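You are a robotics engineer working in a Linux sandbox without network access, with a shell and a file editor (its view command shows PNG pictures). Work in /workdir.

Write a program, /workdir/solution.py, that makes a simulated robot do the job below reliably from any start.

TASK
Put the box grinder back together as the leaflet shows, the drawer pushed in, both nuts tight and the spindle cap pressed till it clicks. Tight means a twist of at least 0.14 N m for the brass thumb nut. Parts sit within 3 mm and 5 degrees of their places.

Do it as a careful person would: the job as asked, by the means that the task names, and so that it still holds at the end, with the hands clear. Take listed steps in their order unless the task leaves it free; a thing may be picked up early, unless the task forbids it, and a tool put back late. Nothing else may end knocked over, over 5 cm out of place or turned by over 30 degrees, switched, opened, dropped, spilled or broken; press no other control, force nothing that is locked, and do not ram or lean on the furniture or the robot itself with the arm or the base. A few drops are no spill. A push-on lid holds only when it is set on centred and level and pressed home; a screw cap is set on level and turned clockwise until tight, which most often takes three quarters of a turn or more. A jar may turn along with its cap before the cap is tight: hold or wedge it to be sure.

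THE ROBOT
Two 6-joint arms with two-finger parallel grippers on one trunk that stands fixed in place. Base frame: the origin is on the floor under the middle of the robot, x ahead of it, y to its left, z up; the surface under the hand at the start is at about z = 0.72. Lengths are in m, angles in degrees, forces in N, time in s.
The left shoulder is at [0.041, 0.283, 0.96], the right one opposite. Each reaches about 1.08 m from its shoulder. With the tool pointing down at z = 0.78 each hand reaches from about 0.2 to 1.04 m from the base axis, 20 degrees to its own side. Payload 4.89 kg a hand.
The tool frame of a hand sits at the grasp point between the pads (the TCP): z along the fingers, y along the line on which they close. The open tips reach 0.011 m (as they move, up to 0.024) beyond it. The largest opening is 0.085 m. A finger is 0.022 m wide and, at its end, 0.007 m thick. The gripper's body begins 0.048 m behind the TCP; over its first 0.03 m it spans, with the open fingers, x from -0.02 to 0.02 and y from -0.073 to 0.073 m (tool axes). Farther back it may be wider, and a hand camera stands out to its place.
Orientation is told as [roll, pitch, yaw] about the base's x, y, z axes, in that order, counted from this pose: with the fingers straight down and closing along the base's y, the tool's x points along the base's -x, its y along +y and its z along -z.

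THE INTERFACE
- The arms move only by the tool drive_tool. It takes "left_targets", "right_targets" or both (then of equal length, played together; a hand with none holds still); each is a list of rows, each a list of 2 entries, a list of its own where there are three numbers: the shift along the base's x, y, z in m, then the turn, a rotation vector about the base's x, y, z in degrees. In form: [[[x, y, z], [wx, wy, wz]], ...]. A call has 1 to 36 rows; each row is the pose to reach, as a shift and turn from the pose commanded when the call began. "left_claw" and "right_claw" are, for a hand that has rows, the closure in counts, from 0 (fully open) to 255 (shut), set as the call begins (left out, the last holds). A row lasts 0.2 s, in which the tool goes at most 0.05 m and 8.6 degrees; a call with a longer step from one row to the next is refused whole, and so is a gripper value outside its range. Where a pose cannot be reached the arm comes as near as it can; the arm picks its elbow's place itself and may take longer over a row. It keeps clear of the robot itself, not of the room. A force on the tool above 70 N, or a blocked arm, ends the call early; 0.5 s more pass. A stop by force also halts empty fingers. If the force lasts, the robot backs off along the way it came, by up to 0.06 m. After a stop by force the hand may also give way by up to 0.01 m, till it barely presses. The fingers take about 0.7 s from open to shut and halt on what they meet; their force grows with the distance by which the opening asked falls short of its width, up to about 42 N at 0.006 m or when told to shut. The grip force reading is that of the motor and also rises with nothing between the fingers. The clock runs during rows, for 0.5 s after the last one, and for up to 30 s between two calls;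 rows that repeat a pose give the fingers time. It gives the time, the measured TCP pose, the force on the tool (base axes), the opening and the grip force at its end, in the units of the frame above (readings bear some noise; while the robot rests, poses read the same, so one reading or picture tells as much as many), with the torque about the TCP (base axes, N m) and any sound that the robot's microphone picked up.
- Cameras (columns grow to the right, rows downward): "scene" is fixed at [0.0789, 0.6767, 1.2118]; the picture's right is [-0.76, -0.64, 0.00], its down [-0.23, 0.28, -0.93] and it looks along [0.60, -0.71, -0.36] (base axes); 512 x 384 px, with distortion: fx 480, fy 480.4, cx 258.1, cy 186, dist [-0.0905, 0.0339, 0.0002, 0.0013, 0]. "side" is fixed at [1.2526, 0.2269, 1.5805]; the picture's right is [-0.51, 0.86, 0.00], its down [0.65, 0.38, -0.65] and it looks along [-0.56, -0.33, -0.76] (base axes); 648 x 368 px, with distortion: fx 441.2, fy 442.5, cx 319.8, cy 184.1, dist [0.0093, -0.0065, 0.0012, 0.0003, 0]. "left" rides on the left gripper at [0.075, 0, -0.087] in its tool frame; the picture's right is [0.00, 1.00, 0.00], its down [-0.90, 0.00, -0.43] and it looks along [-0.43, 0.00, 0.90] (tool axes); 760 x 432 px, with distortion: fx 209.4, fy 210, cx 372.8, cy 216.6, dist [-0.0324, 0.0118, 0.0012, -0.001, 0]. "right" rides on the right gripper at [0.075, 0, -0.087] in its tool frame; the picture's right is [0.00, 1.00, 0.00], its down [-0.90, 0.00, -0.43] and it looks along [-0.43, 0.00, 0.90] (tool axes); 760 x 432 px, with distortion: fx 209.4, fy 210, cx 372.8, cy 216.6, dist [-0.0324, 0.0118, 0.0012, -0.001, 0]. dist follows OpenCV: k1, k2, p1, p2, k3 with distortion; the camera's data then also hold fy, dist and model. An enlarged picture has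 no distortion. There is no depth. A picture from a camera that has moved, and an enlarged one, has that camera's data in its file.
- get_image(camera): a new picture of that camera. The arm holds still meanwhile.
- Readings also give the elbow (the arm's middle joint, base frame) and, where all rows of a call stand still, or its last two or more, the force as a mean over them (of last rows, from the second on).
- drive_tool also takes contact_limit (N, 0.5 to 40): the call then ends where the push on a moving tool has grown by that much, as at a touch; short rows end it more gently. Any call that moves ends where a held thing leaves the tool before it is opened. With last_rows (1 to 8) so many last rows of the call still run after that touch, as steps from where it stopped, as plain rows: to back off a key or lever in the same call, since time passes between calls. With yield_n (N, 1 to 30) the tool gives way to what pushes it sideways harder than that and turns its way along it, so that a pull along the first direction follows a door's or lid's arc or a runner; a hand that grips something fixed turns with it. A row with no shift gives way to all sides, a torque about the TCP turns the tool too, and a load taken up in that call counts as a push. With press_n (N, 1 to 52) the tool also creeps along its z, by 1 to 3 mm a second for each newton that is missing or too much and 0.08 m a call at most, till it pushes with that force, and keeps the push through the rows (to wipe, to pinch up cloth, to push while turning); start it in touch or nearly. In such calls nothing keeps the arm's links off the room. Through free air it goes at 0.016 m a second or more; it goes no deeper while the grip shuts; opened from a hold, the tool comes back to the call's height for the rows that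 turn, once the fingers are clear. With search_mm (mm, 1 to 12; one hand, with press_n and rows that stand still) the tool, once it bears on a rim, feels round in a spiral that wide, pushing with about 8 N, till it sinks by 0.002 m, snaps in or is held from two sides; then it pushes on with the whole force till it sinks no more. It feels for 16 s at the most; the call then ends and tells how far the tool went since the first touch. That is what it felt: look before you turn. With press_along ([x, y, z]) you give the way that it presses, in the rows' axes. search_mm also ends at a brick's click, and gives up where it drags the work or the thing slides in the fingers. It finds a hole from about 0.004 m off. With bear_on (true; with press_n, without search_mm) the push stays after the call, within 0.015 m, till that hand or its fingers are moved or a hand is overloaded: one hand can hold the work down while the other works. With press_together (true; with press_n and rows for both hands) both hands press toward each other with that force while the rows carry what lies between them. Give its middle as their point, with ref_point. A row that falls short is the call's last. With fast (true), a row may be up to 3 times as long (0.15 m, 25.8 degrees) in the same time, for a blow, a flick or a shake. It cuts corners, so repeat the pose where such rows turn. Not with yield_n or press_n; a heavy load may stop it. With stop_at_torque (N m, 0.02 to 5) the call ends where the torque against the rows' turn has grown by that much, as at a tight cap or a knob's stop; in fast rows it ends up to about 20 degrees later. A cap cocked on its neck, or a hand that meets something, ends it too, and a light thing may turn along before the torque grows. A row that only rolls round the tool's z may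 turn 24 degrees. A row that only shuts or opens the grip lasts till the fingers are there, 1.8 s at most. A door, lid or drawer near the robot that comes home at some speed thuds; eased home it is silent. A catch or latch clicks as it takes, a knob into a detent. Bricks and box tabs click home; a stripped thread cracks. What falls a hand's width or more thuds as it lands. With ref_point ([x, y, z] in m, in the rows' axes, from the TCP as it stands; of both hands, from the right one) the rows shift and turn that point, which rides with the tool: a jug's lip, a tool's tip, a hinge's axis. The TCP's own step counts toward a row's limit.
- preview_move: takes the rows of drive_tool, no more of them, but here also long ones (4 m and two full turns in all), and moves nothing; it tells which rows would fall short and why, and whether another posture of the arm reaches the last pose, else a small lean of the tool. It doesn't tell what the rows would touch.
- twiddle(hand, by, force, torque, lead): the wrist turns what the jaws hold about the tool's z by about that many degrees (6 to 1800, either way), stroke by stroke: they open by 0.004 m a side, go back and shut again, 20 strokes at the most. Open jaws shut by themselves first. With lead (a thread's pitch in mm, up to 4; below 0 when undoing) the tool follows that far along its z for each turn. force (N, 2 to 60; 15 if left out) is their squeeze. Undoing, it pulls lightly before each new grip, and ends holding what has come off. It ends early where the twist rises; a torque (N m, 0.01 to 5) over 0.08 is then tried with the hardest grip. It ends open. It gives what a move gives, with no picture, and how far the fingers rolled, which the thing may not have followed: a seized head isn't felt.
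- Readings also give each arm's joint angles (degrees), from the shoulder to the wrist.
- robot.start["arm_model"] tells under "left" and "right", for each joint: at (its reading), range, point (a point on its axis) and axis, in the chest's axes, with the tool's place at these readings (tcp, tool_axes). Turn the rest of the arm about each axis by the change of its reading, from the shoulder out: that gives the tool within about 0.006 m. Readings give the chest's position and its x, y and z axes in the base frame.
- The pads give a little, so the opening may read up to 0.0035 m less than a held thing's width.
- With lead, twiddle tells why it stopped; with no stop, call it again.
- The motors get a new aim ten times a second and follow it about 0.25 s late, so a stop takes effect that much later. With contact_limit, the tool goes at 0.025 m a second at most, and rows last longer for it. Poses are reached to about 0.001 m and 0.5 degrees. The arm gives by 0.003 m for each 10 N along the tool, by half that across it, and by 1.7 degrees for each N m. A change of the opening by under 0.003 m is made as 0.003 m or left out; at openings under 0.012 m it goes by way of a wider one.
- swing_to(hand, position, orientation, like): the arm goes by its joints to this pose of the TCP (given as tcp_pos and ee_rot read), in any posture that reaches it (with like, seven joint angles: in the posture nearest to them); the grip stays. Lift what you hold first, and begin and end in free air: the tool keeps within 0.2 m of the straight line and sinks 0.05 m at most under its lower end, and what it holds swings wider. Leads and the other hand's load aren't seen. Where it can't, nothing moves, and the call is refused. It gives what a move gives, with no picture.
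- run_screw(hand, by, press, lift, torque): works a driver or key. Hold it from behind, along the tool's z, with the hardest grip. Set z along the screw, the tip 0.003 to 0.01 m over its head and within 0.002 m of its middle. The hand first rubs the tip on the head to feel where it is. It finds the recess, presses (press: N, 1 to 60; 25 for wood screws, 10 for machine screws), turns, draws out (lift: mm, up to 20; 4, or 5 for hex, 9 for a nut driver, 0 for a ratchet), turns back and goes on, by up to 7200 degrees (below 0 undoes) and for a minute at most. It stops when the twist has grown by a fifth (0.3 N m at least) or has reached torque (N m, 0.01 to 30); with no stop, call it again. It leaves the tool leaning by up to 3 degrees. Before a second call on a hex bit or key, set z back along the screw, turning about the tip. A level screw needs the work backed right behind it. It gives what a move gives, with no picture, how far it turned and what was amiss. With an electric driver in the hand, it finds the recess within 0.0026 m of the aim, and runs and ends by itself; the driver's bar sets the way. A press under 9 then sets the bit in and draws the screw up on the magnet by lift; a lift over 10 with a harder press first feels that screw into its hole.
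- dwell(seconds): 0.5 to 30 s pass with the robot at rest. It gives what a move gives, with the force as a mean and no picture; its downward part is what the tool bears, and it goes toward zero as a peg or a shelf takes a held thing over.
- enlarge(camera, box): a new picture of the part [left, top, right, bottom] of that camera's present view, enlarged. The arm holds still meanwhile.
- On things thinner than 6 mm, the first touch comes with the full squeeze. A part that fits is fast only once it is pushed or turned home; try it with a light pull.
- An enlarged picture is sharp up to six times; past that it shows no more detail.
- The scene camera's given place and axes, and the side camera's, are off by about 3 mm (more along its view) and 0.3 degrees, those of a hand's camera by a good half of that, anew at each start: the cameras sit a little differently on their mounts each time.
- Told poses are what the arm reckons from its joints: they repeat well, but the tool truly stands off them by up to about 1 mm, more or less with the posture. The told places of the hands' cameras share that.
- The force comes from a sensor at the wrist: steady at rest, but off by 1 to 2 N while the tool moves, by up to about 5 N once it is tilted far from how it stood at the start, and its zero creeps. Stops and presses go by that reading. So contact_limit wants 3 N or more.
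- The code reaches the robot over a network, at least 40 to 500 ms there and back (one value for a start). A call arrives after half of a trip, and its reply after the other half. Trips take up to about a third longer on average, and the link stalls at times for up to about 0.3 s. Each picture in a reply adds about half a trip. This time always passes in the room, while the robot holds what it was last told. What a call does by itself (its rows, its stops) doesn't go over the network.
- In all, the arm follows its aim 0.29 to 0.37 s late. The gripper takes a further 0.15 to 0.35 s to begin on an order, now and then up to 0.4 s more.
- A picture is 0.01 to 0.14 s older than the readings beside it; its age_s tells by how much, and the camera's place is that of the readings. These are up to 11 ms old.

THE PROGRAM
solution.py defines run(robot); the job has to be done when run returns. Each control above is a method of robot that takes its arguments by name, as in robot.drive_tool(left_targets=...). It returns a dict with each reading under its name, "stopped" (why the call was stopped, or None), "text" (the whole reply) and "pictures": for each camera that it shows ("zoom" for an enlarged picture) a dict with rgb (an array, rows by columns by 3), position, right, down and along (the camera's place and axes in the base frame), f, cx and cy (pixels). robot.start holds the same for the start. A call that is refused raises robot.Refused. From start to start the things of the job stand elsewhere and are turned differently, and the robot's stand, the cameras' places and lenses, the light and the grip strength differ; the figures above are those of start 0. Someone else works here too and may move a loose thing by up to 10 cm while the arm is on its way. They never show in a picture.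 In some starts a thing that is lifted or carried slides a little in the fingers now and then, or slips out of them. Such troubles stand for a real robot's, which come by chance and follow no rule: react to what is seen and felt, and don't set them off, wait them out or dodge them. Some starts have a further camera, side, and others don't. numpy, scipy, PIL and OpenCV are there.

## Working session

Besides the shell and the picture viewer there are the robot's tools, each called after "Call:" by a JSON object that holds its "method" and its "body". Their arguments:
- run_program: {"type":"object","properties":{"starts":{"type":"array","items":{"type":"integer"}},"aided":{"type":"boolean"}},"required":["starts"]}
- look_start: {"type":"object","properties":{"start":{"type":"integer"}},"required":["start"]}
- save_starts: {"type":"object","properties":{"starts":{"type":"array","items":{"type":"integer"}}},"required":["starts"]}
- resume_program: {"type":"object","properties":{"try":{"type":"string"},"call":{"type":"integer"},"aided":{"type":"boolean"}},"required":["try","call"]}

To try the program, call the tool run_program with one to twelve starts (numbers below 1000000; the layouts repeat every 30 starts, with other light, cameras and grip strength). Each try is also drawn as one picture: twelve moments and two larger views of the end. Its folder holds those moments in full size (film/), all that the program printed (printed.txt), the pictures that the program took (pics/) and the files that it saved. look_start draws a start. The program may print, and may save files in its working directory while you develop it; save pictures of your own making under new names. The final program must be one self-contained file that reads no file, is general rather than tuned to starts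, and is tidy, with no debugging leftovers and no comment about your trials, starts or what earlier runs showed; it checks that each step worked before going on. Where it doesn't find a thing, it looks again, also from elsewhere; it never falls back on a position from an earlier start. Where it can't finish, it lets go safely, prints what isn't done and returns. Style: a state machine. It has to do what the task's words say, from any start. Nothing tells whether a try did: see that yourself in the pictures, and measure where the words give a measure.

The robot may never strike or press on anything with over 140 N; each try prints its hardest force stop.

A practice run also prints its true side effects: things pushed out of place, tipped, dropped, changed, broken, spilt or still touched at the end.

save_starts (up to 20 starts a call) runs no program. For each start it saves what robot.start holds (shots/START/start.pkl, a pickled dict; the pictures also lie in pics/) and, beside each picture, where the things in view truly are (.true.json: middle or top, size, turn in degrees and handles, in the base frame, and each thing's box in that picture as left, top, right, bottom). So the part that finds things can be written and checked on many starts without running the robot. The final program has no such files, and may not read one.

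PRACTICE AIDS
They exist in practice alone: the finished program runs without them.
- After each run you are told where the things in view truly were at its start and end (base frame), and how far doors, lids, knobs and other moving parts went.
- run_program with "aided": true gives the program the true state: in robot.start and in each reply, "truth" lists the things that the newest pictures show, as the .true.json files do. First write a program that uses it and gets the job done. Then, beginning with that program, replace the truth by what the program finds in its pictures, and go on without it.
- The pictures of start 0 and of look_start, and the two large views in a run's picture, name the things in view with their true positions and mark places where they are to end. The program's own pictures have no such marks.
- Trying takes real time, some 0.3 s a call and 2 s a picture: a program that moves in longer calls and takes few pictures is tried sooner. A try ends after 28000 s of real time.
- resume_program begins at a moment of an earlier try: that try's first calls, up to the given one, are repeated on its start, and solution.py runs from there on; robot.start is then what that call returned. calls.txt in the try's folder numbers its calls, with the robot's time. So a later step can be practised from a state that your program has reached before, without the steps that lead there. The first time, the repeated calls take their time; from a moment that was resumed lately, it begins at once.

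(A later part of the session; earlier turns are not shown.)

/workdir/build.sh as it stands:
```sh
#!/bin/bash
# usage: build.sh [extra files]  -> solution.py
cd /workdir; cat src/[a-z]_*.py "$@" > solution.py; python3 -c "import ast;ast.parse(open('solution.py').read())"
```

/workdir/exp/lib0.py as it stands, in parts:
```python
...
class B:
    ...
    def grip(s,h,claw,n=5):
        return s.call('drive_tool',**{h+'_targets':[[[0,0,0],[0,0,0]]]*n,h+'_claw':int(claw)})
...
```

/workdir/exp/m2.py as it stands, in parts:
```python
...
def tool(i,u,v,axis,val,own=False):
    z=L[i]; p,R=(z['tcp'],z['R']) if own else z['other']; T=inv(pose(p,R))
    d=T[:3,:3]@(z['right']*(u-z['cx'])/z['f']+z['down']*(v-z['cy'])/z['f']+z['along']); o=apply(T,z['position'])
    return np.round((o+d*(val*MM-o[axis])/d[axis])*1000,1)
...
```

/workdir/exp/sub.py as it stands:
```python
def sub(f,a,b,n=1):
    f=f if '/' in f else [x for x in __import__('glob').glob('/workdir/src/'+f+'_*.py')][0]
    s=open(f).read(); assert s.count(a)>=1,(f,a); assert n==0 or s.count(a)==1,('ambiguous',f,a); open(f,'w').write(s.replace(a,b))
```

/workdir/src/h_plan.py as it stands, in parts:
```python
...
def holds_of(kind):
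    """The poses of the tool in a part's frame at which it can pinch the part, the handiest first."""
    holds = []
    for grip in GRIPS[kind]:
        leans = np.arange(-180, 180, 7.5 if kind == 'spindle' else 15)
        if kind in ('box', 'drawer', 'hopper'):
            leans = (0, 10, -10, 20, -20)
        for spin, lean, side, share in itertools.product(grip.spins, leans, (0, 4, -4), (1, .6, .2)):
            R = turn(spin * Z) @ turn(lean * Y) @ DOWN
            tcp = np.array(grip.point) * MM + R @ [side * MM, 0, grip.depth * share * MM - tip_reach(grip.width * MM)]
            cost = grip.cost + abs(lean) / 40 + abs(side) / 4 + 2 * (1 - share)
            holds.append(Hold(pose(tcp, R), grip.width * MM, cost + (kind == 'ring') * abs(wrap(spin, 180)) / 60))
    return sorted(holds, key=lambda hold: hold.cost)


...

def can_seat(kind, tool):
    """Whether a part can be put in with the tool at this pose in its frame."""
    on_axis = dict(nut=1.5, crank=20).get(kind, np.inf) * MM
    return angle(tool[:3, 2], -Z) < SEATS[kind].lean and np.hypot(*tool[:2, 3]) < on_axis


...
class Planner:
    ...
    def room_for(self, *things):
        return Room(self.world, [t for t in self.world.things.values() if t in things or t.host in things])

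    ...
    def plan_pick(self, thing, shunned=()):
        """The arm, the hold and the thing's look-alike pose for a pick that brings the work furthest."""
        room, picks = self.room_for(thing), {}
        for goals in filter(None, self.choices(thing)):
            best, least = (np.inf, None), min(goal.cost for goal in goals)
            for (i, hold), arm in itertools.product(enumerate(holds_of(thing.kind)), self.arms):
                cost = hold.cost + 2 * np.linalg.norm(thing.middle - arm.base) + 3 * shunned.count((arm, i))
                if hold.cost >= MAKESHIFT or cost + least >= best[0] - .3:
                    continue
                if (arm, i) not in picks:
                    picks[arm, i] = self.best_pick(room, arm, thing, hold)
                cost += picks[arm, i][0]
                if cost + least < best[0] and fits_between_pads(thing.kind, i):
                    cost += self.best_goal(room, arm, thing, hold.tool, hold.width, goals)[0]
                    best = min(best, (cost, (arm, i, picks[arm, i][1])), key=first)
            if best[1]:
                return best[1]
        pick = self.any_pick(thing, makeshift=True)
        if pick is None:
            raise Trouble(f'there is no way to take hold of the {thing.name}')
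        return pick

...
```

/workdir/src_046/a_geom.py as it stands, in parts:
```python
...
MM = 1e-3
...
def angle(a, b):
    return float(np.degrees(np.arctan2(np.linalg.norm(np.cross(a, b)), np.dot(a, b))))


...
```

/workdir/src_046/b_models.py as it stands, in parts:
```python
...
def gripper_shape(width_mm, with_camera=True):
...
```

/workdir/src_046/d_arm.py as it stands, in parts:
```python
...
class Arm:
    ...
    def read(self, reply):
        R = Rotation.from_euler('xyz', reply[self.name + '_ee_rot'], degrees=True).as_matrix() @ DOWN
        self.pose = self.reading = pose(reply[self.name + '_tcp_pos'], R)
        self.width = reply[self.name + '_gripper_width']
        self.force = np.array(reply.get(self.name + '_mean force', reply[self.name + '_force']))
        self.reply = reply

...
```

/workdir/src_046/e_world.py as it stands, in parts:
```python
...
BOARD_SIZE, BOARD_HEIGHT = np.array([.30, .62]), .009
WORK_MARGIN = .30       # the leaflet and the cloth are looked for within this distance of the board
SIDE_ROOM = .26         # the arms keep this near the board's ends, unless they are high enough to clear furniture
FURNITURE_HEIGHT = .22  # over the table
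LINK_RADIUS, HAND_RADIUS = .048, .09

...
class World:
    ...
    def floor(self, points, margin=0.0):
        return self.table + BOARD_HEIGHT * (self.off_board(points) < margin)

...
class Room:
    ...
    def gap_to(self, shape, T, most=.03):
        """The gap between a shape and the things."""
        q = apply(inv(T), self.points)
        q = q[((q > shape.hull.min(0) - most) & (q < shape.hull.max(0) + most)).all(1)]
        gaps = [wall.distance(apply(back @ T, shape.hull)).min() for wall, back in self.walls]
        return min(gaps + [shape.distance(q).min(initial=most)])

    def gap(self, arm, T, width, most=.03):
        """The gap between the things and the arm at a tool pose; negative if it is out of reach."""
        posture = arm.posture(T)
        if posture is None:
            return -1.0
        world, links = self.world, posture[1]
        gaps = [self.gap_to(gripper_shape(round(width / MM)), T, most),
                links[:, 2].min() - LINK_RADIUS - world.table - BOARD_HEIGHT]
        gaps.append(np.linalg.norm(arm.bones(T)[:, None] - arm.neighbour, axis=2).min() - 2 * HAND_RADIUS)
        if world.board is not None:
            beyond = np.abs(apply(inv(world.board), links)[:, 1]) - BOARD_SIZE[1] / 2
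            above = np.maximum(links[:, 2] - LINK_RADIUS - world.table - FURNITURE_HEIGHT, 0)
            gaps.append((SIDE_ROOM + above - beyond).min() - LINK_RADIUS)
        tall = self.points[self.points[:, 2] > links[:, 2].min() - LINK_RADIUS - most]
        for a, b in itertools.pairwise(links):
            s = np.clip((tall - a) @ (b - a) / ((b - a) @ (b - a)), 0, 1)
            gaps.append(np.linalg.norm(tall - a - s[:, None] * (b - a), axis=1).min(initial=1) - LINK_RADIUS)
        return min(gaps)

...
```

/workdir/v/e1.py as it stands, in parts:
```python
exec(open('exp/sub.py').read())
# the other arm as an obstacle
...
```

```bash
cd /workdir && cat src/f_find.py src/g_look.py
```

```text
# ---------------------------------------------------------------- finding things

CELL = .004
SEED_STUFF = dict(box=WALNUT, hopper=GREEN, drawer=PINE, ring=WHITE, spindle=WHITE,
                  stand=PINE, nut=BRASS, cap=BLACK, crank=PINE)
EDGE_LEANS = dict(drawer=(9,), ring=(12, 24), nut=(12, 24), cap=(12, 24))       # when half on the board, degrees


class Finder:
    """Finds things in pictures, by their colours and their edges."""

    def __init__(self, world):
        self.world = world

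    def evidence(self, view, uv, logs):
        """For each material, how much more these pixels look like it than like the bare table or board."""
        likeness = view.likeness(logs)
        on_board = self.world.off_board(view.on_plane(uv, self.world.table + BOARD_HEIGHT)) < -.003
        return likeness - np.where(on_board, likeness[..., GREY], likeness[..., PINE])[..., None]

    @staticmethod
    def cells(lo, hi, height):
        x, y = np.meshgrid(np.arange(lo[0], hi[0], CELL), np.arange(lo[1], hi[1], CELL), indexing='ij')
        return np.stack([x, y, 0 * x + height], -1)

    @staticmethod
    def mosaic(views, cells, measure, others=()):
        """A measure of the pictures, averaged over those that show each cell."""
        total = count = 0
        for view in views:
            uv = view.project(cells)
            seen = view.within(uv) * sample(view.uncovered(others), uv)
            total, count = total + seen * measure(view, uv), count + seen
        return (total / np.maximum(count, 1)).astype(np.float32)

    # ------------------------------------------------------------ the surroundings

    @staticmethod
    def sheet(cells, found, size, open_behind):
        """The pose of the rectangle that best covers the cells where something was found."""
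        n = int(np.hypot(*size) / 2 / CELL) + 10
        kernel_cells = np.mgrid[-n:n + 1, -n:n + 1, :1][..., 0].transpose(1, 2, 0) * CELL
        best = []
        for yaw in range(-45, 46, 2):
            q = (kernel_cells @ turn(yaw * Z))[..., :2]
            out = (np.abs(q) - np.array(size) / 2).max(-1)
            border = (out > 0) & (out < .03) & (q[..., 0] < (size[0] / 2 if open_behind else 1))
            kernel = 1. * (out < 0) * (out > -.04) - border
            match = cv2.filter2D(found, -1, (kernel / np.abs(kernel).sum()).astype(np.float32),
                                 borderType=cv2.BORDER_CONSTANT)
            best.append((match.max(), yaw, cells.reshape(-1, 3)[match.argmax()]))
        match, yaw, place = max(best, key=first)
        return pose(place, turn(yaw * Z)) if match > .12 else None

    def surroundings(self, views):
        """Find the board, the leaflet and the cloth; tells whether the board was seen."""
        world, level = self.world, (10, 10, 3, .01, .01, 2)
        cells = self.cells((.3, -.8), (1.25, .8), world.table + BOARD_HEIGHT)
        grey = self.mosaic(views, cells, lambda view, uv: (view.likeness(sample(view.log, uv))[..., GREY] > .15) - .4)
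        board = self.sheet(cells, grey, BOARD_SIZE, False)
        if board is None:
            return False
        world.board = fit(SHAPES['board'], board, views, level, 10, wobble=1)
        world.table = world.board[2, 3] - BOARD_HEIGHT
        cells[..., 2] = world.table
        pale = self.mosaic(views, cells, lambda view, uv: view.looks_pale(sample(view.log, uv)) - .4)
        pale[np.abs(world.off_board(cells) - WORK_MARGIN / 2) > WORK_MARGIN / 2] = -.4
        paper = cv2.morphologyEx(pale, cv2.MORPH_CLOSE, np.ones((25, 25)))      # with its dark drawings filled in
        strip = self.sheet(cells, paper, (.05, .42), True)
        if strip is not None:
            leaflet = world['leaflet']
            guesses = [strip @ pose((-.025, y, 0), turn(30 * Y)) for y in (-.02, -.01, 0, .01, .02)]
            fits = [fit(leaflet.shape, T, views, (10, 10, .1, .01, .01, 2), 10, wobble=1) for T in guesses]
            leaflet.pose = max(fits, key=lambda T: agreement(leaflet.shape, T, views))
        cloth = []
        for height in np.arange(.01, .115, .02):
            layer = cells[::3, ::3] + height * Z
            blue = self.mosaic(views, layer, lambda view, uv: view.likeness(sample(view.log, uv))[..., BLUE] > .1)
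            cloth.append(layer[cv2.morphologyEx(blue, cv2.MORPH_OPEN, np.ones((3, 3))) > .7])
        cloth = np.vstack(cloth)
        world.clutter = cloth[(world.off_board(cloth) > 0) & (world.off_board(cloth) < WORK_MARGIN)]
        return True

    # ------------------------------------------------------------ the parts

    def seeds(self, thing, views, around, spread, most):
        """Places where something of the thing's size shows, by its colour or its corners, on the box or beside it."""
        world, shape, perched = self.world, thing.shape, self.world.over_box(around)
        level = around[2] if perched else world.table + BOARD_HEIGHT / 2
        height = level + dict(spindle=.012, box=.05).get(thing.kind, shape.middle[2])
        cells = self.cells(around[:2] - spread, around[:2] + spread, height)
        off_cloth = cKDTree(world.clutter[:, :2]).query(cells[..., :2])[0] > .035

        def measure(view, uv):
            scale = CELL / max(view.pixel(around), .2 * MM)
            logs = cv2.GaussianBlur(view.log, (0, 0), max(.5, scale / 3))
            colour = self.evidence(view, uv, sample(logs, uv))[..., SEED_STUFF[thing.kind]]
            corners = scale * np.sqrt(np.maximum(cv2.cornerMinEigenVal(logs.mean(2), max(3, int(2 * scale) | 1)), 0))
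            return np.maximum(colour, 0) + off_cloth * np.clip(sample(corners, uv) / .14 - .25, 0, 1)

        hiding = [] if perched else world.solids([thing])
        found = self.mosaic(views, cells, measure, hiding) * (world.off_board(cells) < .22)
        size = dict(spindle=.008, crank=.018).get(thing.kind, .42 * shape.radius) / CELL
        found = cv2.GaussianBlur(found, (0, 0), size) - .7 * cv2.GaussianBlur(found, (0, 0), 2.5 * size)
        highest = found == cv2.dilate(found, np.ones((int(4 * size) | 1,) * 2))
        peaks = np.argwhere(highest & (found > max(.02, .3 * found.max())))
        places = [cells[i, j] for i, j in sorted(peaks, key=lambda ij: -found[tuple(ij)])]
        return [place for place in places if world.over_box(place) == perched][:most]

    def matcher(self, thing, views, spot, spread, pixel):
        """A function that tells which of many shifts of a pose matches the pictures best, at a coarse scale."""
        shape, others, tables = thing.shape, self.world.solids([thing]), []
        for view in views:
            half = int((spread + 1.3 * shape.radius) / pixel * 1.3)
            zoom = pixel / view.pixel(spot)
            uv = view.project(spot) + np.mgrid[-half:half + 1, -half:half + 1].T * zoom
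            logs = sample(cv2.GaussianBlur(view.log, (0, 0), .4 * zoom), uv)
            inside = view.within(uv, 2 * zoom)[..., None]
            tables.append((view, uv[0, 0], zoom,
                           (edge_maps(logs) - .3) * inside, self.evidence(view, uv, logs) * inside))

        def best(T, shifts):
            score = 0
            for view, corner, zoom, edges, evidence in tables:
                points, _, normals = view.edge_points(shape, T, others, 220)
                face, stuff = shape.face(apply(inv(T), view.eye))
                for table, at, layer, weight in ((edges, points, edge_bins(normals), 1 / 80),
                                                 (evidence, apply(T, face), stuff, .5 / shape.bulk)):
                    uv = (view.project(at + shifts[:, None]) - corner) / zoom
                    uv = np.clip(uv + .5, 0, len(table) - 1).astype(int)
                    score = score + weight * table[uv[..., 1], uv[..., 0], layer].sum(1)
            return score.max(), shifted(T, shifts[score.argmax()])
        return best

    def leans(self, thing, up, spot):
        """How a thing near a spot may be tilted: by the collar if it lies on the box, else by the board's edge."""
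        world = self.world
        if world.over_box(spot):
            outward, angles = spot - world['box'].pose[:3, 3], (12, 24)
        else:
            outward = [world.off_board(spot + MM * e) - world.off_board(spot) for e in (X, Y, Z)]
            on_edge = abs(world.off_board(spot)) < .6 * thing.shape.radius + .005 and abs(up[2]) == 1
            angles = EDGE_LEANS.get(thing.kind, ()) if on_edge else ()
        return [turn(a * unit(np.cross(Z, outward))) for a in (0, *angles)]

    def guesses(self, thing, views, spot, spread):
        """The resting poses near a spot that roughly match the pictures best, two for each way of lying."""
        world, shape = self.world, thing.shape
        pixel = np.clip(shape.radius / 24, .7 * MM, 2.2 * MM)
        n = int(spread / 2 / pixel) + 1
        shifts = np.mgrid[-n:n + 1, -n:n + 1, :1].reshape(3, -1).T * 2 * pixel
        shifts = shifts[np.linalg.norm(shifts, axis=1) <= 2 * n * pixel]
        best = self.matcher(thing, views, spot, spread, pixel)
        kept = []
        for up, period in RESTS[thing.kind]:
            found = []
            yaws = np.linspace(0, period, 1 + int(np.radians(period) * shape.radius / 4.5 / pixel), endpoint=False)
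            for lean, yaw in itertools.product(self.leans(thing, up, spot), yaws):
                R = lean @ turn(yaw * Z) @ turn_between(unit(up), Z)
                T = world.resting(shape, pose(spot - R @ shape.middle, R))
                found.append(best(T, world.settle(shape, T, shifts)))
            found.sort(key=first, reverse=True)
            apart = [entry for entry in found if turn_size(entry[1], found[0][1]) > (20 if period else 10)]
            kept += found[:1] + apart[:1]
        return [T for score, T in kept if score > .4 * max(kept, key=first)[0]]

    def merit(self, thing, T, views):
        """How well a pose matches the pictures by its edges and its colours: about 1 if it is right."""
        shape, others, scores = thing.shape, self.world.solids([thing]), []
        for view in views:
            edges = edge_support(shape, T, view, others)
            face, stuff = shape.face(apply(inv(T), view.eye), 32)
            seen = view.sees(apply(T, face), others)
            if len(edges) and seen.any():
                uv = view.project(apply(T, face[seen]))[None]
                colours = self.evidence(view, uv, sample(view.log, uv))[0, np.arange(seen.sum()), stuff[seen]]
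                scores.append((edges - .3).sum() / (.4 * min(500, len(shape.lines) + 40))
                              + colours.sum() / shape.bulk / 8)
        return float(np.mean(scores)) if scores else -1.0

    def oddness(self, shape, T):
        """What a pose loses in merit for not resting on anything, or for cutting into the leaflet."""
        world, leaflet = self.world, self.world['leaflet']
        adrift = min(max(world.headroom(shape, T, .003), -world.headroom(shape, T, -.003)),
                     abs(world.settle(shape, T)[0, 2]))
        cut = 0 if leaflet.pose is None else -leaflet.shape.distance(apply(inv(leaflet.pose) @ T, shape.hull)).min()
        return .05 * (np.clip(adrift / MM - 1.5, 0, 3) + np.clip(cut / MM - 1.5, 0, 6))

    def search(self, thing, views, spot, spread):
        """The merit of the best pose for a thing near a spot, and that pose."""
        shape, others = thing.shape, self.world.solids([thing])
        probes = spot + .7 * shape.radius * np.array([X, Y, -X, -Y, 0 * Z])
        shown = [(view.sees(probes, others).mean() ** 2 / view.pixel(spot) * unit(view.eye - spot)[2], view)
                 for view in views]
        views = [view for worth, view in sorted(shown, key=first, reverse=True)[:3] if worth > 0]
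        found = [(-1.0, pose(spot - shape.middle))]
        for T in self.guesses(thing, views, spot, spread) if views else ():
            T = fit(shape, T, views, (4, 4, 3, 6, 6, 8), max(3, shape.radius / MM / 9), others, wobble=.5)
            found.append((self.merit(thing, T, views) - self.oddness(shape, T), T))
        return max(found, key=first)

    def candidates(self, thing, views, around, spread, most=4):
        """Likely poses of a thing within some distance of a place, with their merits, the best first."""
        near = (.85 if thing.kind in ('crank', 'spindle') else .6) * thing.shape.radius + .004
        found = [self.search(thing, views, seed, near) for seed in self.seeds(thing, views, around, spread, most)]
        return sorted(found, key=first, reverse=True)

    def slid(self, thing, view, pads):
        """The pose of a held thing that may have sagged or swung between the pads.
        pads: a frame between them, with y along their closing line and z toward the ground."""
        best = self.matcher(thing, [view], thing.middle, .016, np.clip(thing.shape.radius / 40, .4 * MM, 1.2 * MM))
        shifts = np.mgrid[-2:3, :1, -6:17].reshape(3, -1).T * MM @ pads[:3, :3].T
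        swung = (turned(thing.pose, turn(a * pads[:3, 1]), pads[:3, 3]) for a in range(-42, 43, 3))
        return max((best(T, shifts) for T in swung), key=first)[1]


# ---------------------------------------------------------------- looking around

SURE = dict(box=.5, hopper=.5, nut=.5, drawer=.55, spindle=.9, crank=.75, ring=.7, cap=.8, stand=.7)
CONFIRMED = collections.defaultdict(lambda: .55, cap=.33)     # the merit that a thing needs in close views
NO_DOUBT, NO_SIGHTING = .15, (0, None)      # so much more merit than that ends a search
# the share of a thing's edges that has to show
SEEN = collections.defaultdict(lambda: .56, box=.62, hopper=.8, ring=.72, cap=.5)
TURNABLE = ('ring', 'hopper', 'crank')      # parts that may roll round their upright axis, and look different then


class Lookout:
    """Takes the cameras to where they see the things, and keeps the world up to date."""

    def __init__(self, robot, world, arms):
        self.robot, self.world, self.arms = robot, world, arms
        self.finder = Finder(world)
        self.surveys = 0
        self.visits = collections.Counter()

    def park(self, arm):
        if np.linalg.norm((arm.pose - arm.parking)[:3, 3]) > .01:
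            travel(self.world, arm, arm.parking)

    def use(self, arm):
        """Get the other arm out of the way."""
        self.park(self.arms[arm is self.arms[0]])
        return arm

    def nearest_arm(self, point):
        return min(self.arms, key=lambda arm: (not arm.held, np.linalg.norm(point - arm.base)))

    # ------------------------------------------------------------ from high above

    def sweep(self):
        """Overlapping pictures of the whole work area, each time from somewhat different places."""
        dx, dy = [(0, 0), (.04, -.08), (-.05, .08)][self.surveys % 3]
        self.surveys += 1
        columns, views = [(.34, -.14), (.10, -.40)], {arm: [] for arm in self.arms}
        for row, (x, pitch) in enumerate([(.6, 0), (.76, 0), (.91, -12)]):
            for ys in columns[::(-1) ** row]:
                R = turn(pitch * Y) @ DOWN
                paths = [next(filter(None, (arm.line(arm.aim, pose((x + dx - back, y + dy, 1.04), R))
                                            for back in np.arange(0, .3, .02)))) for arm, y in zip(self.arms, ys)]
                n = max(map(len, paths)) + 1
                reply = self.robot.drive_tool(**{arm.name + '_targets': arm.rows((path + path[-1:] * n)[:n])
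                                                 for arm, path in zip(self.arms, paths)})
                for arm in self.arms:
                    arm.read(reply)
                    arm.aim = arm.pose
                    views[arm].append(arm.picture(apply(arm.pose @ arm.mount, [[0, -.92, 1], [0, .1, 1]])))
        for arm, taken in views.items():
            arm.tint = tint_of(taken)
            for view in taken:
                view.tint = arm.tint
        return [view for taken in views.values() for view in taken]

    def survey(self):
        """Look for everything that has no known place; tells what is still missing."""
        world = self.world
        for arm in self.arms:
            if self.surveys:
                self.park(arm)
            else:
                arm.calibrate()
        views = self.sweep()
        if world.board is None and not self.finder.surroundings(views):
            return ['work board']
        missing = [thing for thing in world.things.values() if thing.placing is None and thing.kind in SURE]
        for thing in missing:
            for merit, T in self.finder.candidates(thing, views, world.board[:3, 3], .56)[:1]:
                thing.pose = T if merit > SURE[thing.kind] else None
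        for thing in missing:
            if thing.pose is None and thing.kind != 'stand':
                candidates = self.finder.candidates(thing, views, world.board[:3, 3], .56, 12)
                thing.pose = self.examine(thing, candidates[:4])[1]
        return [thing.name for thing in missing if thing.pose is None and thing.kind != 'stand']

    # ------------------------------------------------------------ from close by

    def view_from(self, arm, point, radius, toward, things):
        """A picture of a place from about the given direction; None if the camera can't get there."""
        room, home = Room(self.world), unit((arm.base - point) * [1, 1, 0])
        solids = self.world.solids(things)
        attitudes = sorted(itertools.product((0, -15, -30, -45), (0, 25, -25, 50, -50, 80, -80, 120, -120)),
                           key=lambda entry: abs(entry[1]) / 2 - entry[0])
        stances = itertools.product((1, 1.25, 1.6), (0, .25, .5, .9, -.25))
        for scale, back in sorted(stances, key=lambda e: e[0] + abs(e[1])):
            distance = scale * (.19 + .8 * radius)
            eye = point + distance * unit(unit(toward) + back * home)
            if any(shape.hides(apply(inv(T), [point + .009 * unit(eye - point)]), apply(inv(T), eye))[0]
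                   for shape, T in solids):
                continue
            for pitch, yaw in attitudes:
                R = turn((.6 * arm.bearing(point) + yaw) * Z) @ turn(pitch * Y) @ DOWN
                ray = R.T @ (point - eye)
                T = pose(eye - R @ arm.mount[:3, 3], R)
                in_frame = radius / distance - .56 < ray[0] / ray[2] < .3 and abs(ray[1]) < .75 * ray[2]
                if in_frame and room.gap(arm, T, arm.width) > .022:
                    if room.route(arm, T, arm.width) is not None:
                        travel(self.world, arm, T)
                        return arm.picture_of(point, radius)
        return None

    def either_side(self, arm, point, ahead, thing):
        """Two level directions about square to this one, the hand's side first. They differ from look to look."""
        side = turn((90, 55, 125)[self.visits[thing] % 3] * Z) @ unit(ahead * [1, 1, 0])
        self.visits[thing] += 1
        return np.copysign(1, side @ (arm.pose[:3, 3] - point)) * np.array([side, -side])

    def close_views(self, arm, point, radius, thing):
        """Two pictures of a place, from either side."""
        sides = self.either_side(arm, point, point - arm.base, thing)
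        return [view for side in sides if (view := self.view_from(arm, point, radius, Z + .38 * side, [thing]))]

    def close_look(self, thing, T, spread=.2):
        """Look closely for a thing, within some share of its size from a pose. Gives its spare merit and its pose."""
        thing.pose, shape = T, thing.shape
        point, spread = thing.middle, spread * shape.radius + .006
        views = self.close_views(self.use(self.nearest_arm(point)), point, shape.radius + spread / 2 + .008, thing)
        merit, T = self.finder.search(thing, views, point, spread)
        if angle(T[:3, 2], Z) < 4 and abs(self.world.off_board(point)) > .3 * shape.radius:
            T = turned(T, turn_between(T[:3, 2], Z), point)
            T = fit(shape, T, views, (1, 1, 1, .2, .2, 2), 1.5, self.world.solids([thing]))
        return merit - CONFIRMED[thing.kind] + .03 * sum(other.host is thing for other in self.world.things.values()), T

    def examine(self, thing, candidates):
        """The best of close looks at some candidates; the first will do that leaves no doubt."""
        best = NO_SIGHTING
        for _, T in candidates:
            if best[0] <= NO_DOUBT:
                best = max(best, self.close_look(thing, T, .5), key=first)
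        return best

    def look_around(self, thing, places, radius):
        """Look for a thing around some places that lie one above the other."""
        views = self.close_views(self.use(self.nearest_arm(places[0])), places[0], radius, thing)
        thing.pose = None
        found = [c for place in places for c in self.finder.candidates(thing, views, place, 1.5 * radius) if c[0] > .3]
        return self.examine(thing, sorted(found, key=first, reverse=True)[:2])

    def sightings(self, thing):
        """Looks for a thing where it was last known, then around there, then by turns on the box and everywhere."""
        box = self.world['box']
        if thing.pose is not None:
            yield self.close_look(thing, thing.pose)
            yield self.look_around(thing, [thing.middle * [1, 1, 0] + (self.world.table + .02) * Z], .13)
        for _ in range(3):
            if thing is not box:
                levels = (BOX_TOP, HOPPER_RIM) if self.world['hopper'].done else (BOX_TOP,)
                yield self.look_around(thing, [apply(box.pose, (level + 1) * MM * Z) for level in levels], .09)
            thing.pose = None
            yield NO_SIGHTING if thing.name in self.survey() else self.close_look(thing, thing.pose)

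    def locate(self, thing):
        """Find a thing and measure it. A doubtful sighting counts only when there is no better one anywhere."""
        best = NO_SIGHTING
        for stage, sighting in enumerate(self.sightings(thing)):
            best = max(best, sighting, key=first)
            if best[0] > NO_DOUBT * (stage < 3):
                break
        thing.pose = best[1]
        if thing.pose is None:
            raise Lost(f'the {thing.name} was not found')
        if thing.kind == 'box':
            self.find_doorway()

    def find_doorway(self):
        """Turn the box's pose so that its opening is on the right side."""
        box, drawer, shown = self.world['box'], self.world['drawer'], []
        poses = [box.pose, box.pose @ pose(R=turn(180 * Z))]
        for T in poses:
            box.pose, face = T, apply(T, np.array([0, -82 if drawer.host is box else -62, 25]) * MM)
            view = self.view_from(self.use(self.nearest_arm(box.middle)), face, .06, Z - .85 * T[:3, 1], [box, drawer])
            sign, others = (SHAPES['doorway'], T), []
            if drawer.host is box:
                sign, others = (drawer.shape, drawer.pose), [drawer]
            support = edge_support(*sign, view, self.world.solids(others)) if view else []
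            shown.append(np.mean(support) if len(support) > 20 else .45)
        box.pose = poses[int(np.argmax(shown))]

    def sight_box(self, arm, R):
        """Measure the box with the tool turned to R, from where most of it shows past the held thing."""
        box, outlooks = self.world['box'], []
        top, room = apply(box.pose, BOX_TOP * MM * Z), Room(self.world)
        for height, along, across in itertools.product((.17, .21, .26), np.arange(-.08, .2, .02), (0, -.05, .05)):
            eye = top + height * Z + (along * R[:, 0] + across * R[:, 1]) * [1, 1, 0]
            T = pose(eye - R @ arm.mount[:3, 3], R)
            held = (arm.held.shape, T @ arm.held.placing)
            if min(room.gap(arm, T, arm.width), room.gap_to(*held), self.world.headroom(*held)) > .02:
                shown = arm.view(arm.lens, T).edge_points(box.shape, box.pose, self.world.solids([box]), 200)[0]
                outlooks.append((len(shown) / np.sqrt(np.linalg.norm(eye - top)), T))
        for _, T in sorted(outlooks, key=first, reverse=True)[:2]:
            travel(self.world, arm, T)
            if self.recheck(arm, box):
                return True
        return False

    def views_on_box(self, thing, spot, radius, toward):
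        """Two pictures of a spot of a part on the box, from either side of a direction.
        The box is measured from the same places, and each picture is tied to it."""
        box, arm, views = self.world['box'], self.use(self.nearest_arm(thing.middle)), {}
        on_axis = [self.world['spindle'], self.world['cap']]
        for _ in range(2):
            point, ahead = apply(thing.pose, spot), box.pose[:3, :3] @ toward
            for side in self.either_side(arm, point, ahead if toward[:2].any() else point - arm.base, thing):
                view = self.view_from(arm, point, radius, ahead + .5 * side, [thing] + on_axis)
                if view and self.recheck(arm, box):
                    views[view] = inv(box.pose) @ view.camera
            if views:
                break
            self.locate(box)
        for view, camera in views.items():
            view.camera = box.pose @ camera
        return list(views)

    def inspect(self, thing):
        """Measure a part that is somewhere on its way into its seat; tells whether it shows there."""
        seat, shape = SEATS[thing.kind], thing.shape
        spot, toward = (np.array([0, -.04, .025]), Z - .85 * Y) if thing.kind == 'drawer' else (shape.middle, Z)
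        views = self.views_on_box(thing, spot, shape.radius + .015, toward)
        home = shifted(thing.placing, seat.way * ((np.array(seat.places[0]) * MM - thing.placing[:3, 3]) @ seat.way))
        guesses = [self.world['box'].pose @ shifted(home, -out * MM * seat.way) @ pose(R=turn(yaw * Z))
                   for out in range(0, seat.entry + 3, 3)
                   for yaw in (range(-24, 25, 4) if thing.kind in TURNABLE else (0,))]
        return self.refit(thing, guesses, views, (2, 2, 2, 2, 2, 3), 3)

    def find_square(self):
        """Measure where the spindle's top stands in the box, and how its square is turned."""
        spindle, shape = self.world['spindle'], SHAPES['square']
        views = self.views_on_box(spindle, shape.middle, .016, Z)
        guesses = [spindle.pose @ pose(1.3 * MM * way, turn(yaw * Z))
                   for yaw in range(0, 90, 15) for way in (0 * X, X, Y, -X, -Y)]
        if not self.refit(spindle, guesses, views, (1, 1, .5, .3, .3, 6), 1.5, shape):
            raise Trouble("the spindle's square does not show")

    def find_crank(self):
        """Measure which way the crank on the spindle points."""
        crank = self.world['crank']
        views = self.views_on_box(crank, .01 * Z, .085, Z)
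        guesses = [crank.pose @ pose(R=turn(yaw * Z)) for yaw in range(0, 360, 3)]
        if not self.refit(crank, guesses, views, (1, 1, 1, 1, 1, 3), 3):
            raise Trouble('the crank does not show on the spindle')

    def refit(self, thing, guesses, views, doubt, reach, shape=None):
        """Take over the pose that suits the pictures best, from some guesses; tells whether the thing shows there."""
        shape, others = shape or thing.shape, self.world.solids([thing])
        fits = [fit(shape, T, views, doubt, reach, others, wobble=.1 if len(views) > 1 else .02) for T in guesses]
        return self.accept(thing, *max(((agreement(shape, T, views, others), T) for T in fits), key=first))

    @staticmethod
    def accept(thing, share, T):
        if share >= SEEN[thing.kind]:
            thing.pose = T
        return share >= SEEN[thing.kind]

    # ------------------------------------------------------------ from where the hand stands

    def recheck(self, arm, thing, doubt=(1, 1, .5, .25, .25, 1.5)):
        view = arm.picture_of(thing.middle, thing.shape.radius + .006)
        return self.refit(thing, [thing.pose], [view], doubt, 2 * max(doubt[:3]) + 1)

    def check_grip(self, arm):
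        """Measure how the held thing sits between the pads; tells whether it shows there."""
        thing = arm.held
        view, others = arm.picture_of(thing.middle, thing.shape.radius + .008), self.world.solids([thing])
        view.solids = view.solids[:1]
        closing = arm.pose[:3, 1]
        across = unit(np.cross(Z, closing))
        pads = pose(apply(arm.pose, (tip_reach(arm.width) - .005) * Z),
                    np.stack([across, closing, np.cross(across, closing)], 1))

        def fitted(T, doubt=(.6, .3, .4, .5, 1, 1)):
            T = fit(thing.shape, T, [view], doubt, 2.5, others, pads[:3, :3], .02)
            return agreement(thing.shape, T, [view], others), T

        def better(known, changed):
            return changed if changed[0] > known[0] + .035 else known

        loose = (1.2, .4, 3, 1, 5, 1.5)
        best = better(fitted(thing.pose), fitted(self.finder.slid(thing, view, pads), loose))
        if thing.kind in TURNABLE:
            rolled = [turned(T, turn(a * T[:3, 2]), pads[:3, 3])
                      for T in (thing.pose, best[1]) for a in range(-30, 31, 3)]
            best = better(best, fitted(max(map(fitted, rolled), key=first)[1]))
        return self.accept(thing, *best)
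```

```bash
cd /workdir && cat exp/sub.py && python - <<'E'
exec(open('exp/sub.py').read())
sub('e',"LINK_RADIUS, HAND_RADIUS = .048, .09","LINK_RADII = np.array([.07, .07, .048, .048, .048])     # at the elbow, the wrist joints and the flange\nHAND_RADIUS = .09")
sub('e',"""        gaps = [self.gap_to(gripper_shape(round(width / MM)), T, most),
                links[:, 2].min() - LINK_RADIUS - world.table - BOARD_HEIGHT]
""","""        lows = links[:, 2] - LINK_RADII
        gaps = [self.gap_to(gripper_shape(round(width / MM)), T, most), (lows - world.floor(links, .07)).min()]
""")
sub('e',"""            above = np.maximum(links[:, 2] - LINK_RADIUS - world.table - FURNITURE_HEIGHT, 0)
            gaps.append((SIDE_ROOM + above - beyond).min() - LINK_RADIUS)
        tall = self.points[self.points[:, 2] > links[:, 2].min() - LINK_RADIUS - most]
        for a, b in itertools.pairwise(links):
""","""            gaps.append((SIDE_ROOM + np.maximum(lows - world.table - FURNITURE_HEIGHT, 0) - beyond).min())
        tall = self.points[self.points[:, 2] > lows.min() - most]
        for (a, b), radius in zip(itertools.pairwise(links), LINK_RADII[1:]):
""")
sub('e',".min(initial=1) - LINK_RADIUS)",".min(initial=1) - radius)")
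sub('e',"SIDE_ROOM = .26         # the arms keep this near the board's ends, unless they are high enough to clear furniture","SIDE_ROOM = .21         # the joints keep this near the board's ends, unless they are high enough to clear furniture")
sub('e',"FURNITURE_HEIGHT = .22  #","FURNITURE_HEIGHT = .21  #")
sub('h',"""        room, picks = self.room_for(thing), {}
        for goals in filter""","""        room, picks = self.room_for(thing), {}
        leans = collections.Counter(lean_of(holds_of(thing.kind)[i].tool) for _, i in shunned)
        for goals in filter""")
sub('h',"""                cost = hold.cost + 2 * np.linalg.norm(thing.middle - arm.base) + 3 * shunned.count((arm, i))
""","""                failures = shunned.count((arm, i)) + leans[lean_of(hold.tool)] // 2
                cost = hold.cost + 2 * np.linalg.norm(thing.middle - arm.base) + 3 * failures
""")
sub('h','''def can_seat(kind, tool):''','''def lean_of(tool):
    """How far the tool leans from a part's axis, at this pose in the part's frame."""
    return round(angle(tool[:3, 2], -Z))


def can_seat(kind, tool):''')
E
grep -n "LINK_RADIUS" src/*.py; grep -n "def angle" -A4 src/a_geom.py; ./build.sh exp/dev.py exp/t_job.py; (time python exp/pl2.py 044_start173:1 cap 1) 2>&1 | tail -20 &
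(python exp/pl2.py 044_start173:1 "first nut,spindle" 2 > v/p2.txt 2>&1 &
python exp/pl2.py 044_start173:1 "crank,ring" 3 > v/p3.txt 2>&1; wait); wait; cat v/p2.txt v/p3.txt
```

```text
def sub(f,a,b,n=1):
    f=f if '/' in f else [x for x in __import__('glob').glob('/workdir/src/'+f+'_*.py')][0]
    s=open(f).read(); assert s.count(a)>=1,(f,a); assert n==0 or s.count(a)==1,('ambiguous',f,a); open(f,'w').write(s.replace(a,b))
57:def angle(a, b):
58-    return float(np.degrees(np.arctan2(np.linalg.norm(np.cross(a, b)), np.dot(a, b))))
59-
60-
61-def heading(v):
cap [-0. -0. -1.] [695. 199.] 19s l45>45 t90 drop1 | l0>0 t90 drop0 | l0>0 t90 drop0 | l0>0 t90 drop0 | l0>0 t90 drop0
cap [-0. -0. -1.] [ 892. -222.] 18s r45>45 t90 drop1 | l0>0 t90 drop0 | l0>0 t90 drop0 | l0>0 t90 drop0 | l0>0 t90 drop0
cap [-0. -0. -1.] [ 713. -410.] 19s r45>45 t90 drop1 | l0>0 t90 drop0 | l0>0 t90 drop0 | l0>0 t90 drop0 | l0>0 t90 drop0
cap [1. 0. 0.] [ 707. -211.] 20s r0>0 t90 drop0 | l0>0 t90 drop0 | l0>0 t90 drop0 | l0>0 t90 drop0 | l0>0 t90 drop0
cap [1. 0. 0.] [ 602. -129.] 16s r15>15 t90 drop0 | l0>0 t90 drop0 | l0>0 t90 drop0 | l0>0 t90 drop0 | l0>0 t90 drop0
cap [1. 0. 0.] [ 647. -294.] 18s r0>0 t90 drop0 | l0>0 t90 drop0 | l0>0 t90 drop0 | l0>0 t90 drop0 | l0>0 t90 drop0
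cap [ 0.6  0.  -0.8] [ 803. -243.] 13s r23>30 t90 drop2 | l0>0 t90 drop0 | l0>0 t90 drop0 | l0>0 t90 drop0 | l0>0 t90 drop0
cap [ 0.6  0.  -0.8] [ 590. -322.] 12s r38>15 t90 drop0 | l0>0 t90 drop0 | l0>0 t90 drop0 | l0>0 t90 drop0 | l0>0 t90 drop0
cap [ 0.6  0.  -0.8] [ 698. -352.] 13s r38>15 t90 drop-0 | l0>0 t90 drop0 | l0>0 t90 drop0 | l0>0 t90 drop0 | l0>0 t90 drop-0

real	2m29.468s
user	1m49.666s
sys	0m0.043s
first nut [-0. -0. -1.] [ 583. -231.] 15s r60>30 t90 drop-0 | l45>45 t0 drop3 | l0>0 SEAT
first nut [-0. -0. -1.] [506. -32.] 14s r60>30 t90 drop0 | l45>45 t0 drop3 | l0>0 SEAT
first nut [-0. -0. -1.] [ 550. -392.] 14s r60>30 t90 drop0 | l45>45 t0 drop3 | l0>0 SEAT
first nut [1. 0. 0.] [ 533. -143.] 9s r45>45 t0 drop3 | l0>0 SEAT
first nut [1. 0. 0.] [655. -10.] 10s l45>45 t0 drop3 | l0>0 SEAT
first nut [1. 0. 0.] [ 549. -200.] 7s r45>45 t0 drop3 | l0>0 SEAT
first nut [1. 0. 1.] [866.  84.] 5s r17>30 t0 drop2 | l0>0 SEAT
first nut [1. 0. 1.] [ 881. -117.] 4s r19>60 t0 drop0 | l0>0 SEAT
first nut [1. 0. 1.] [ 514. -359.] 5s r30>15 t0 drop0 | l0>0 SEAT
spindle [ 1.   0.  -0.1] [662. 161.] 8s l37>60 SEAT
spindle [ 1.   0.  -0.1] [ 511. -403.] 7s r60>37 SEAT
spindle [ 1.   0.  -0.1] [670. 164.] 16s l0>0 t97 drop0 | r37>60 SEAT
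crank [0. 1. 0.] [ 504. -272.] 5s r45>45 t0 drop0 | l0>0 SEAT
crank [0. 1. 0.] [537.  56.] 6s l45>45 t0 drop0 | r0>0 SEAT
crank [0. 1. 0.] [465. 214.] 5s l45>45 t0 drop0 | r0>0 SEAT
crank [-0. -1. -0.] [506.   8.] 7s r45>45 t0 drop0 | l0>0 SEAT
crank [-0. -1. -0.] [558. -12.] 6s r45>45 t0 drop0 | r0>0 SEAT
crank [-0. -1. -0.] [563. 119.] 5s l45>45 t0 drop0 | l0>0 SEAT
crank [ 0.2  0.  -1. ] [772. 113.] 38s l20>30 t136 drop0 | l45>45 t0 drop0 | l0>0 SEAT
crank [ 0.2  0.  -1. ] [806. 152.] 36s l37>21 t136 drop0 | r60>30 t0 drop0 | r0>0 SEAT
crank [ 0.2  0.  -1. ] [ 741. -298.] 22s r37>21 t136 drop0 | l45>45 t0 drop0 | l0>0 SEAT
ring [-0. -0. -1.] [557. 133.] 13s l45>55 t90 drop4 | l45>45 t0 drop0 | r0>0 SEAT
ring [-0. -0. -1.] [ 490. -185.] 11s l45>55 t90 drop4 | l45>45 t0 drop0 | r0>0 SEAT
ring [-0. -0. -1.] [ 552. -287.] 11s r45>55 t90 drop4 | l45>45 t0 drop0 | l0>0 SEAT
ring [0. 1. 0.] [ 522. -233.] 5s r61>30 t0 drop0 | l0>0 SEAT
ring [0. 1. 0.] [ 784. -287.] 3s r47>45 t0 drop0 | l0>0 SEAT
ring [0. 1. 0.] [474. -80.] 4s r61>30 t0 drop-0 | l0>0 SEAT
ring [1.  1.2 0. ] [507. -68.] 3s r45>45 t0 drop0 | r0>0 SEAT
ring [1.  1.2 0. ] [ 834. -261.] 5s r16>16 t90 drop0 | l45>45 t0 drop0 | l0>0 SEAT
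ring [1.  1.2 0. ] [ 722. -218.] 6s r16>16 t90 drop0 | l45>45 t0 drop0 | l0>0 SEAT
ring [-1.   1.2  0. ] [ 664. -171.] 3s r45>45 t0 drop0 | r0>0 SEAT
ring [-1.   1.2  0. ] [ 505. -317.] 2s r45>45 t0 drop0 | r0>0 SEAT
ring [-1.   1.2  0. ] [647.  11.] 3s l30>60 t0 drop0 | l0>0 SEAT
```

```bash
cd /workdir && sed -n 78,92p src/b_models.py; sed -n 136,175p src/b_models.py
```

```text
    return Shape(1.2).lathe(BRASS, profile).done()


def crank_shape():
    s = Shape(1.5).block(STEEL, -8.9, 8.9, -8.9, 8.9, 0, 13.6).block(STEEL, 8.9, 79.9, -5.9, 5.9, 0, 2.7)
    s.rectangle(-3, 3, -3, 3, 13.6).rectangle(-3, 3, -3, 3, 0, up=-1)
    return s.lathe(PINE, [(0, 5.7), (11, 5.7), (11, 27.8), (8, 30.8), (0, 30.8)], (72, 0, 0)).done()


def cap_shape():
    profile = [(2.6, 0), (9, 0), (9, 9.4), (8.4, 12.5), (4.5, 15.4), (0, 16.2), (0, 9), (2.4, 9)]
    return Shape(1.2).lathe(BLACK, profile, smooth=(4, 7)).done()


def doorway_shape():
# ---------------------------------------------------------------- the gripper, in the tool frame

OPEN = .0852
DOWN = np.diag([-1., 1., -1.])


def tip_reach(width):
    """How far the finger tips reach beyond the TCP at this opening."""
    return np.sqrt(.0575 ** 2 - (width / 2 - .0057) ** 2) - .033


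@functools.lru_cache(None)
def gripper_shape(width_mm, with_camera=True):
    h, t = width_mm / 2, tip_reach(width_mm * MM) / MM
    s = Shape()
    for k in (-1, 1):
        for x, y0, y1, z0, z1 in ((11, h, h + 7.3, t - 37.5, t), (7.5, h + 7.3, h + 13.5, t - 37.5, t - 7.5),
                                  (14, h, h + 15, t - 56, t - 37.5), (14, h + 15, h + 31, t - 58, t - 43),
                                  (14, h + 10, 44 + .69 * h, t - 72, t - 58), (14, 30, 63 + .24 * h, -95, t - 72),
                                  (20, 5, h + 14, -80, t - 56)):
            s.block(BLACK, -x, x, y0 * k, y1 * k, z0, z1, edges=False)
    s.block(BLACK, -20, 20, -38, 38, -100, -48, edges=False).block(BLACK, -30, 30, -38, 38, -100, -80, edges=False)
    if with_camera:
        s.block(BLACK, -38, 38, -38, 38, -205, -100, edges=False)
        s.block(BLACK, -56, -30, -20, 20, -140, -84, edges=False)
        s.block(BLACK, 38, 100, -18, 18, -126, -84, edges=False)
    return s.done()


def pads_shape(width):
    """The edges of the finger pads that the hand's own camera sees."""
    h, t = width / 2 / MM, tip_reach(width) / MM
    s = Shape(1.5)
    for k in (-1, 1):
        s.block(BLACK, -10, 10, (h + 1) * k, (h + 6) * k, t - 36, t - 4, edges=False)
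        for a, b in (((11, 6.77, -36), (11, 6.77, -6)), ((11, 1.66, -36), (11, 1.66, -6)),
                     ((11, 2.1, -37.05), (11, 6.3, -37.05)), ((11, 2.2, -2.87), (11, 6.3, -2.87)),
                     ((-11, .15, -36), (-11, .15, -7)), ((-5, .15, .53), (5, .15, .53)),
                     ((-11, .2, -36.95), (-11, 1.6, -36.95))):
            s.line(*((np.array([a, b]) + [-.35, h, t]) * [1, k, 1]), X)
```

```bash
cd /workdir && python - <<'E'
exec(open('exp/sub.py').read())
sub('h',"""        for spin, lean, side, share in itertools.product(grip.spins, leans, (0, 4, -4), (1, .6, .2)):
""","""        sides = range(-4, 5, 2 if kind == 'cap' else 4)
        for spin, lean, side, share in itertools.product(grip.spins, leans, sides, (1, .6, .2)):
""")
E
./build.sh exp/dev.py exp/t_job.py
sed -e 's/for up,per in RESTS.*/for up in [turn(a*Y)@X for a in eval(call)]:/' -e 's/range(3):/range(2):/' exp/pl2.py > exp/pl3.py
python exp/pl3.py "044_start173:(-6,-3,-1.5,0)" cap 1 > v/p1.txt 2>&1 &
python exp/pl3.py "044_start175:(1.5,3,6)" cap 2 > v/p2.txt 2>&1 &
python exp/pl3.py "044_start173:(-6,-3,3,6)" "first nut" 3 > v/p3.txt 2>&1 ; wait; cat v/p[123].txt; nproc
```

```text
cap [1.  0.  0.1] [695. 199.] 6s l39>45 t0 drop4 | l0>0 SEAT
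cap [1.  0.  0.1] [ 892. -222.] 10s r9>15 t90 drop0 | l30>60 t0 drop4 | l0>0 SEAT
cap [1.  0.  0.1] [ 713. -410.] 4s r57>30 t0 drop3 | l0>0 SEAT
cap [1.  0.  0.1] [ 707. -211.] 12s r3>0 t90 drop0 | l30>60 t0 drop4 | l0>0 SEAT
cap [1. 0. 0.] [ 602. -129.] 3s r29>60 t0 drop4 | l0>0 SEAT
cap [1. 0. 0.] [ 647. -294.] 5s r29>60 t0 drop1 | l0>0 SEAT
cap [1. 0. 0.] [ 803. -243.] 10s r15>15 t90 drop0 | l30>60 t0 drop4 | l0>0 SEAT
cap [1. 0. 0.] [ 590. -322.] 3s r30>60 t0 drop4 | l0>0 SEAT
cap [ 1.  0. -0.] [789.  55.] 5s l62>30 t0 drop4 | l0>0 SEAT
cap [ 1.  0. -0.] [ 538. -240.] 13s r2>0 t90 drop0 | l30>60 t0 drop4 | l0>0 SEAT
cap [ 1.   0.  -0.1] [ 764. -327.] 4s r33>60 t0 drop5 | l0>0 SEAT
cap [ 1.   0.  -0.1] [ 816. -148.] 10s r3>0 t90 drop0 | l30>60 t0 drop4 | l0>0 SEAT
cap [ 1.   0.  -0.1] [954.  21.] 8s l24>30 t90 drop0 | l30>60 t0 drop4 | l0>0 SEAT
cap [ 1.   0.  -0.1] [751. 163.] 11s l6>0 t90 drop0 | l30>60 t0 drop4 | l0>0 SEAT
first nut [1.  0.  0.1] [ 504. -272.] 8s r54>30 t0 drop0 | l0>0 SEAT
first nut [1.  0.  0.1] [ 660. -112.] 14s r54>30 t0 drop0 | l0>0 SEAT
first nut [1.  0.  0.1] [ 796. -353.] 6s r27>60 t0 drop0 | l0>0 SEAT
first nut [1.  0.  0.1] [729.  59.] 6s l42>45 t0 drop3 | l0>0 SEAT
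first nut [ 1.   0.  -0.1] [593.  -0.] 14s l15>0 t90 drop0 | l45>45 t0 drop3 | l0>0 SEAT
first nut [ 1.   0.  -0.1] [ 597. -427.] 4s r48>45 t0 drop3 | l0>0 SEAT
first nut [ 1.   0.  -0.1] [ 600. -221.] 3s r51>45 t0 drop1 | l0>0 SEAT
first nut [ 1.   0.  -0.1] [ 783. -181.] 6s r51>45 t0 drop1 | l0>0 SEAT
2
```

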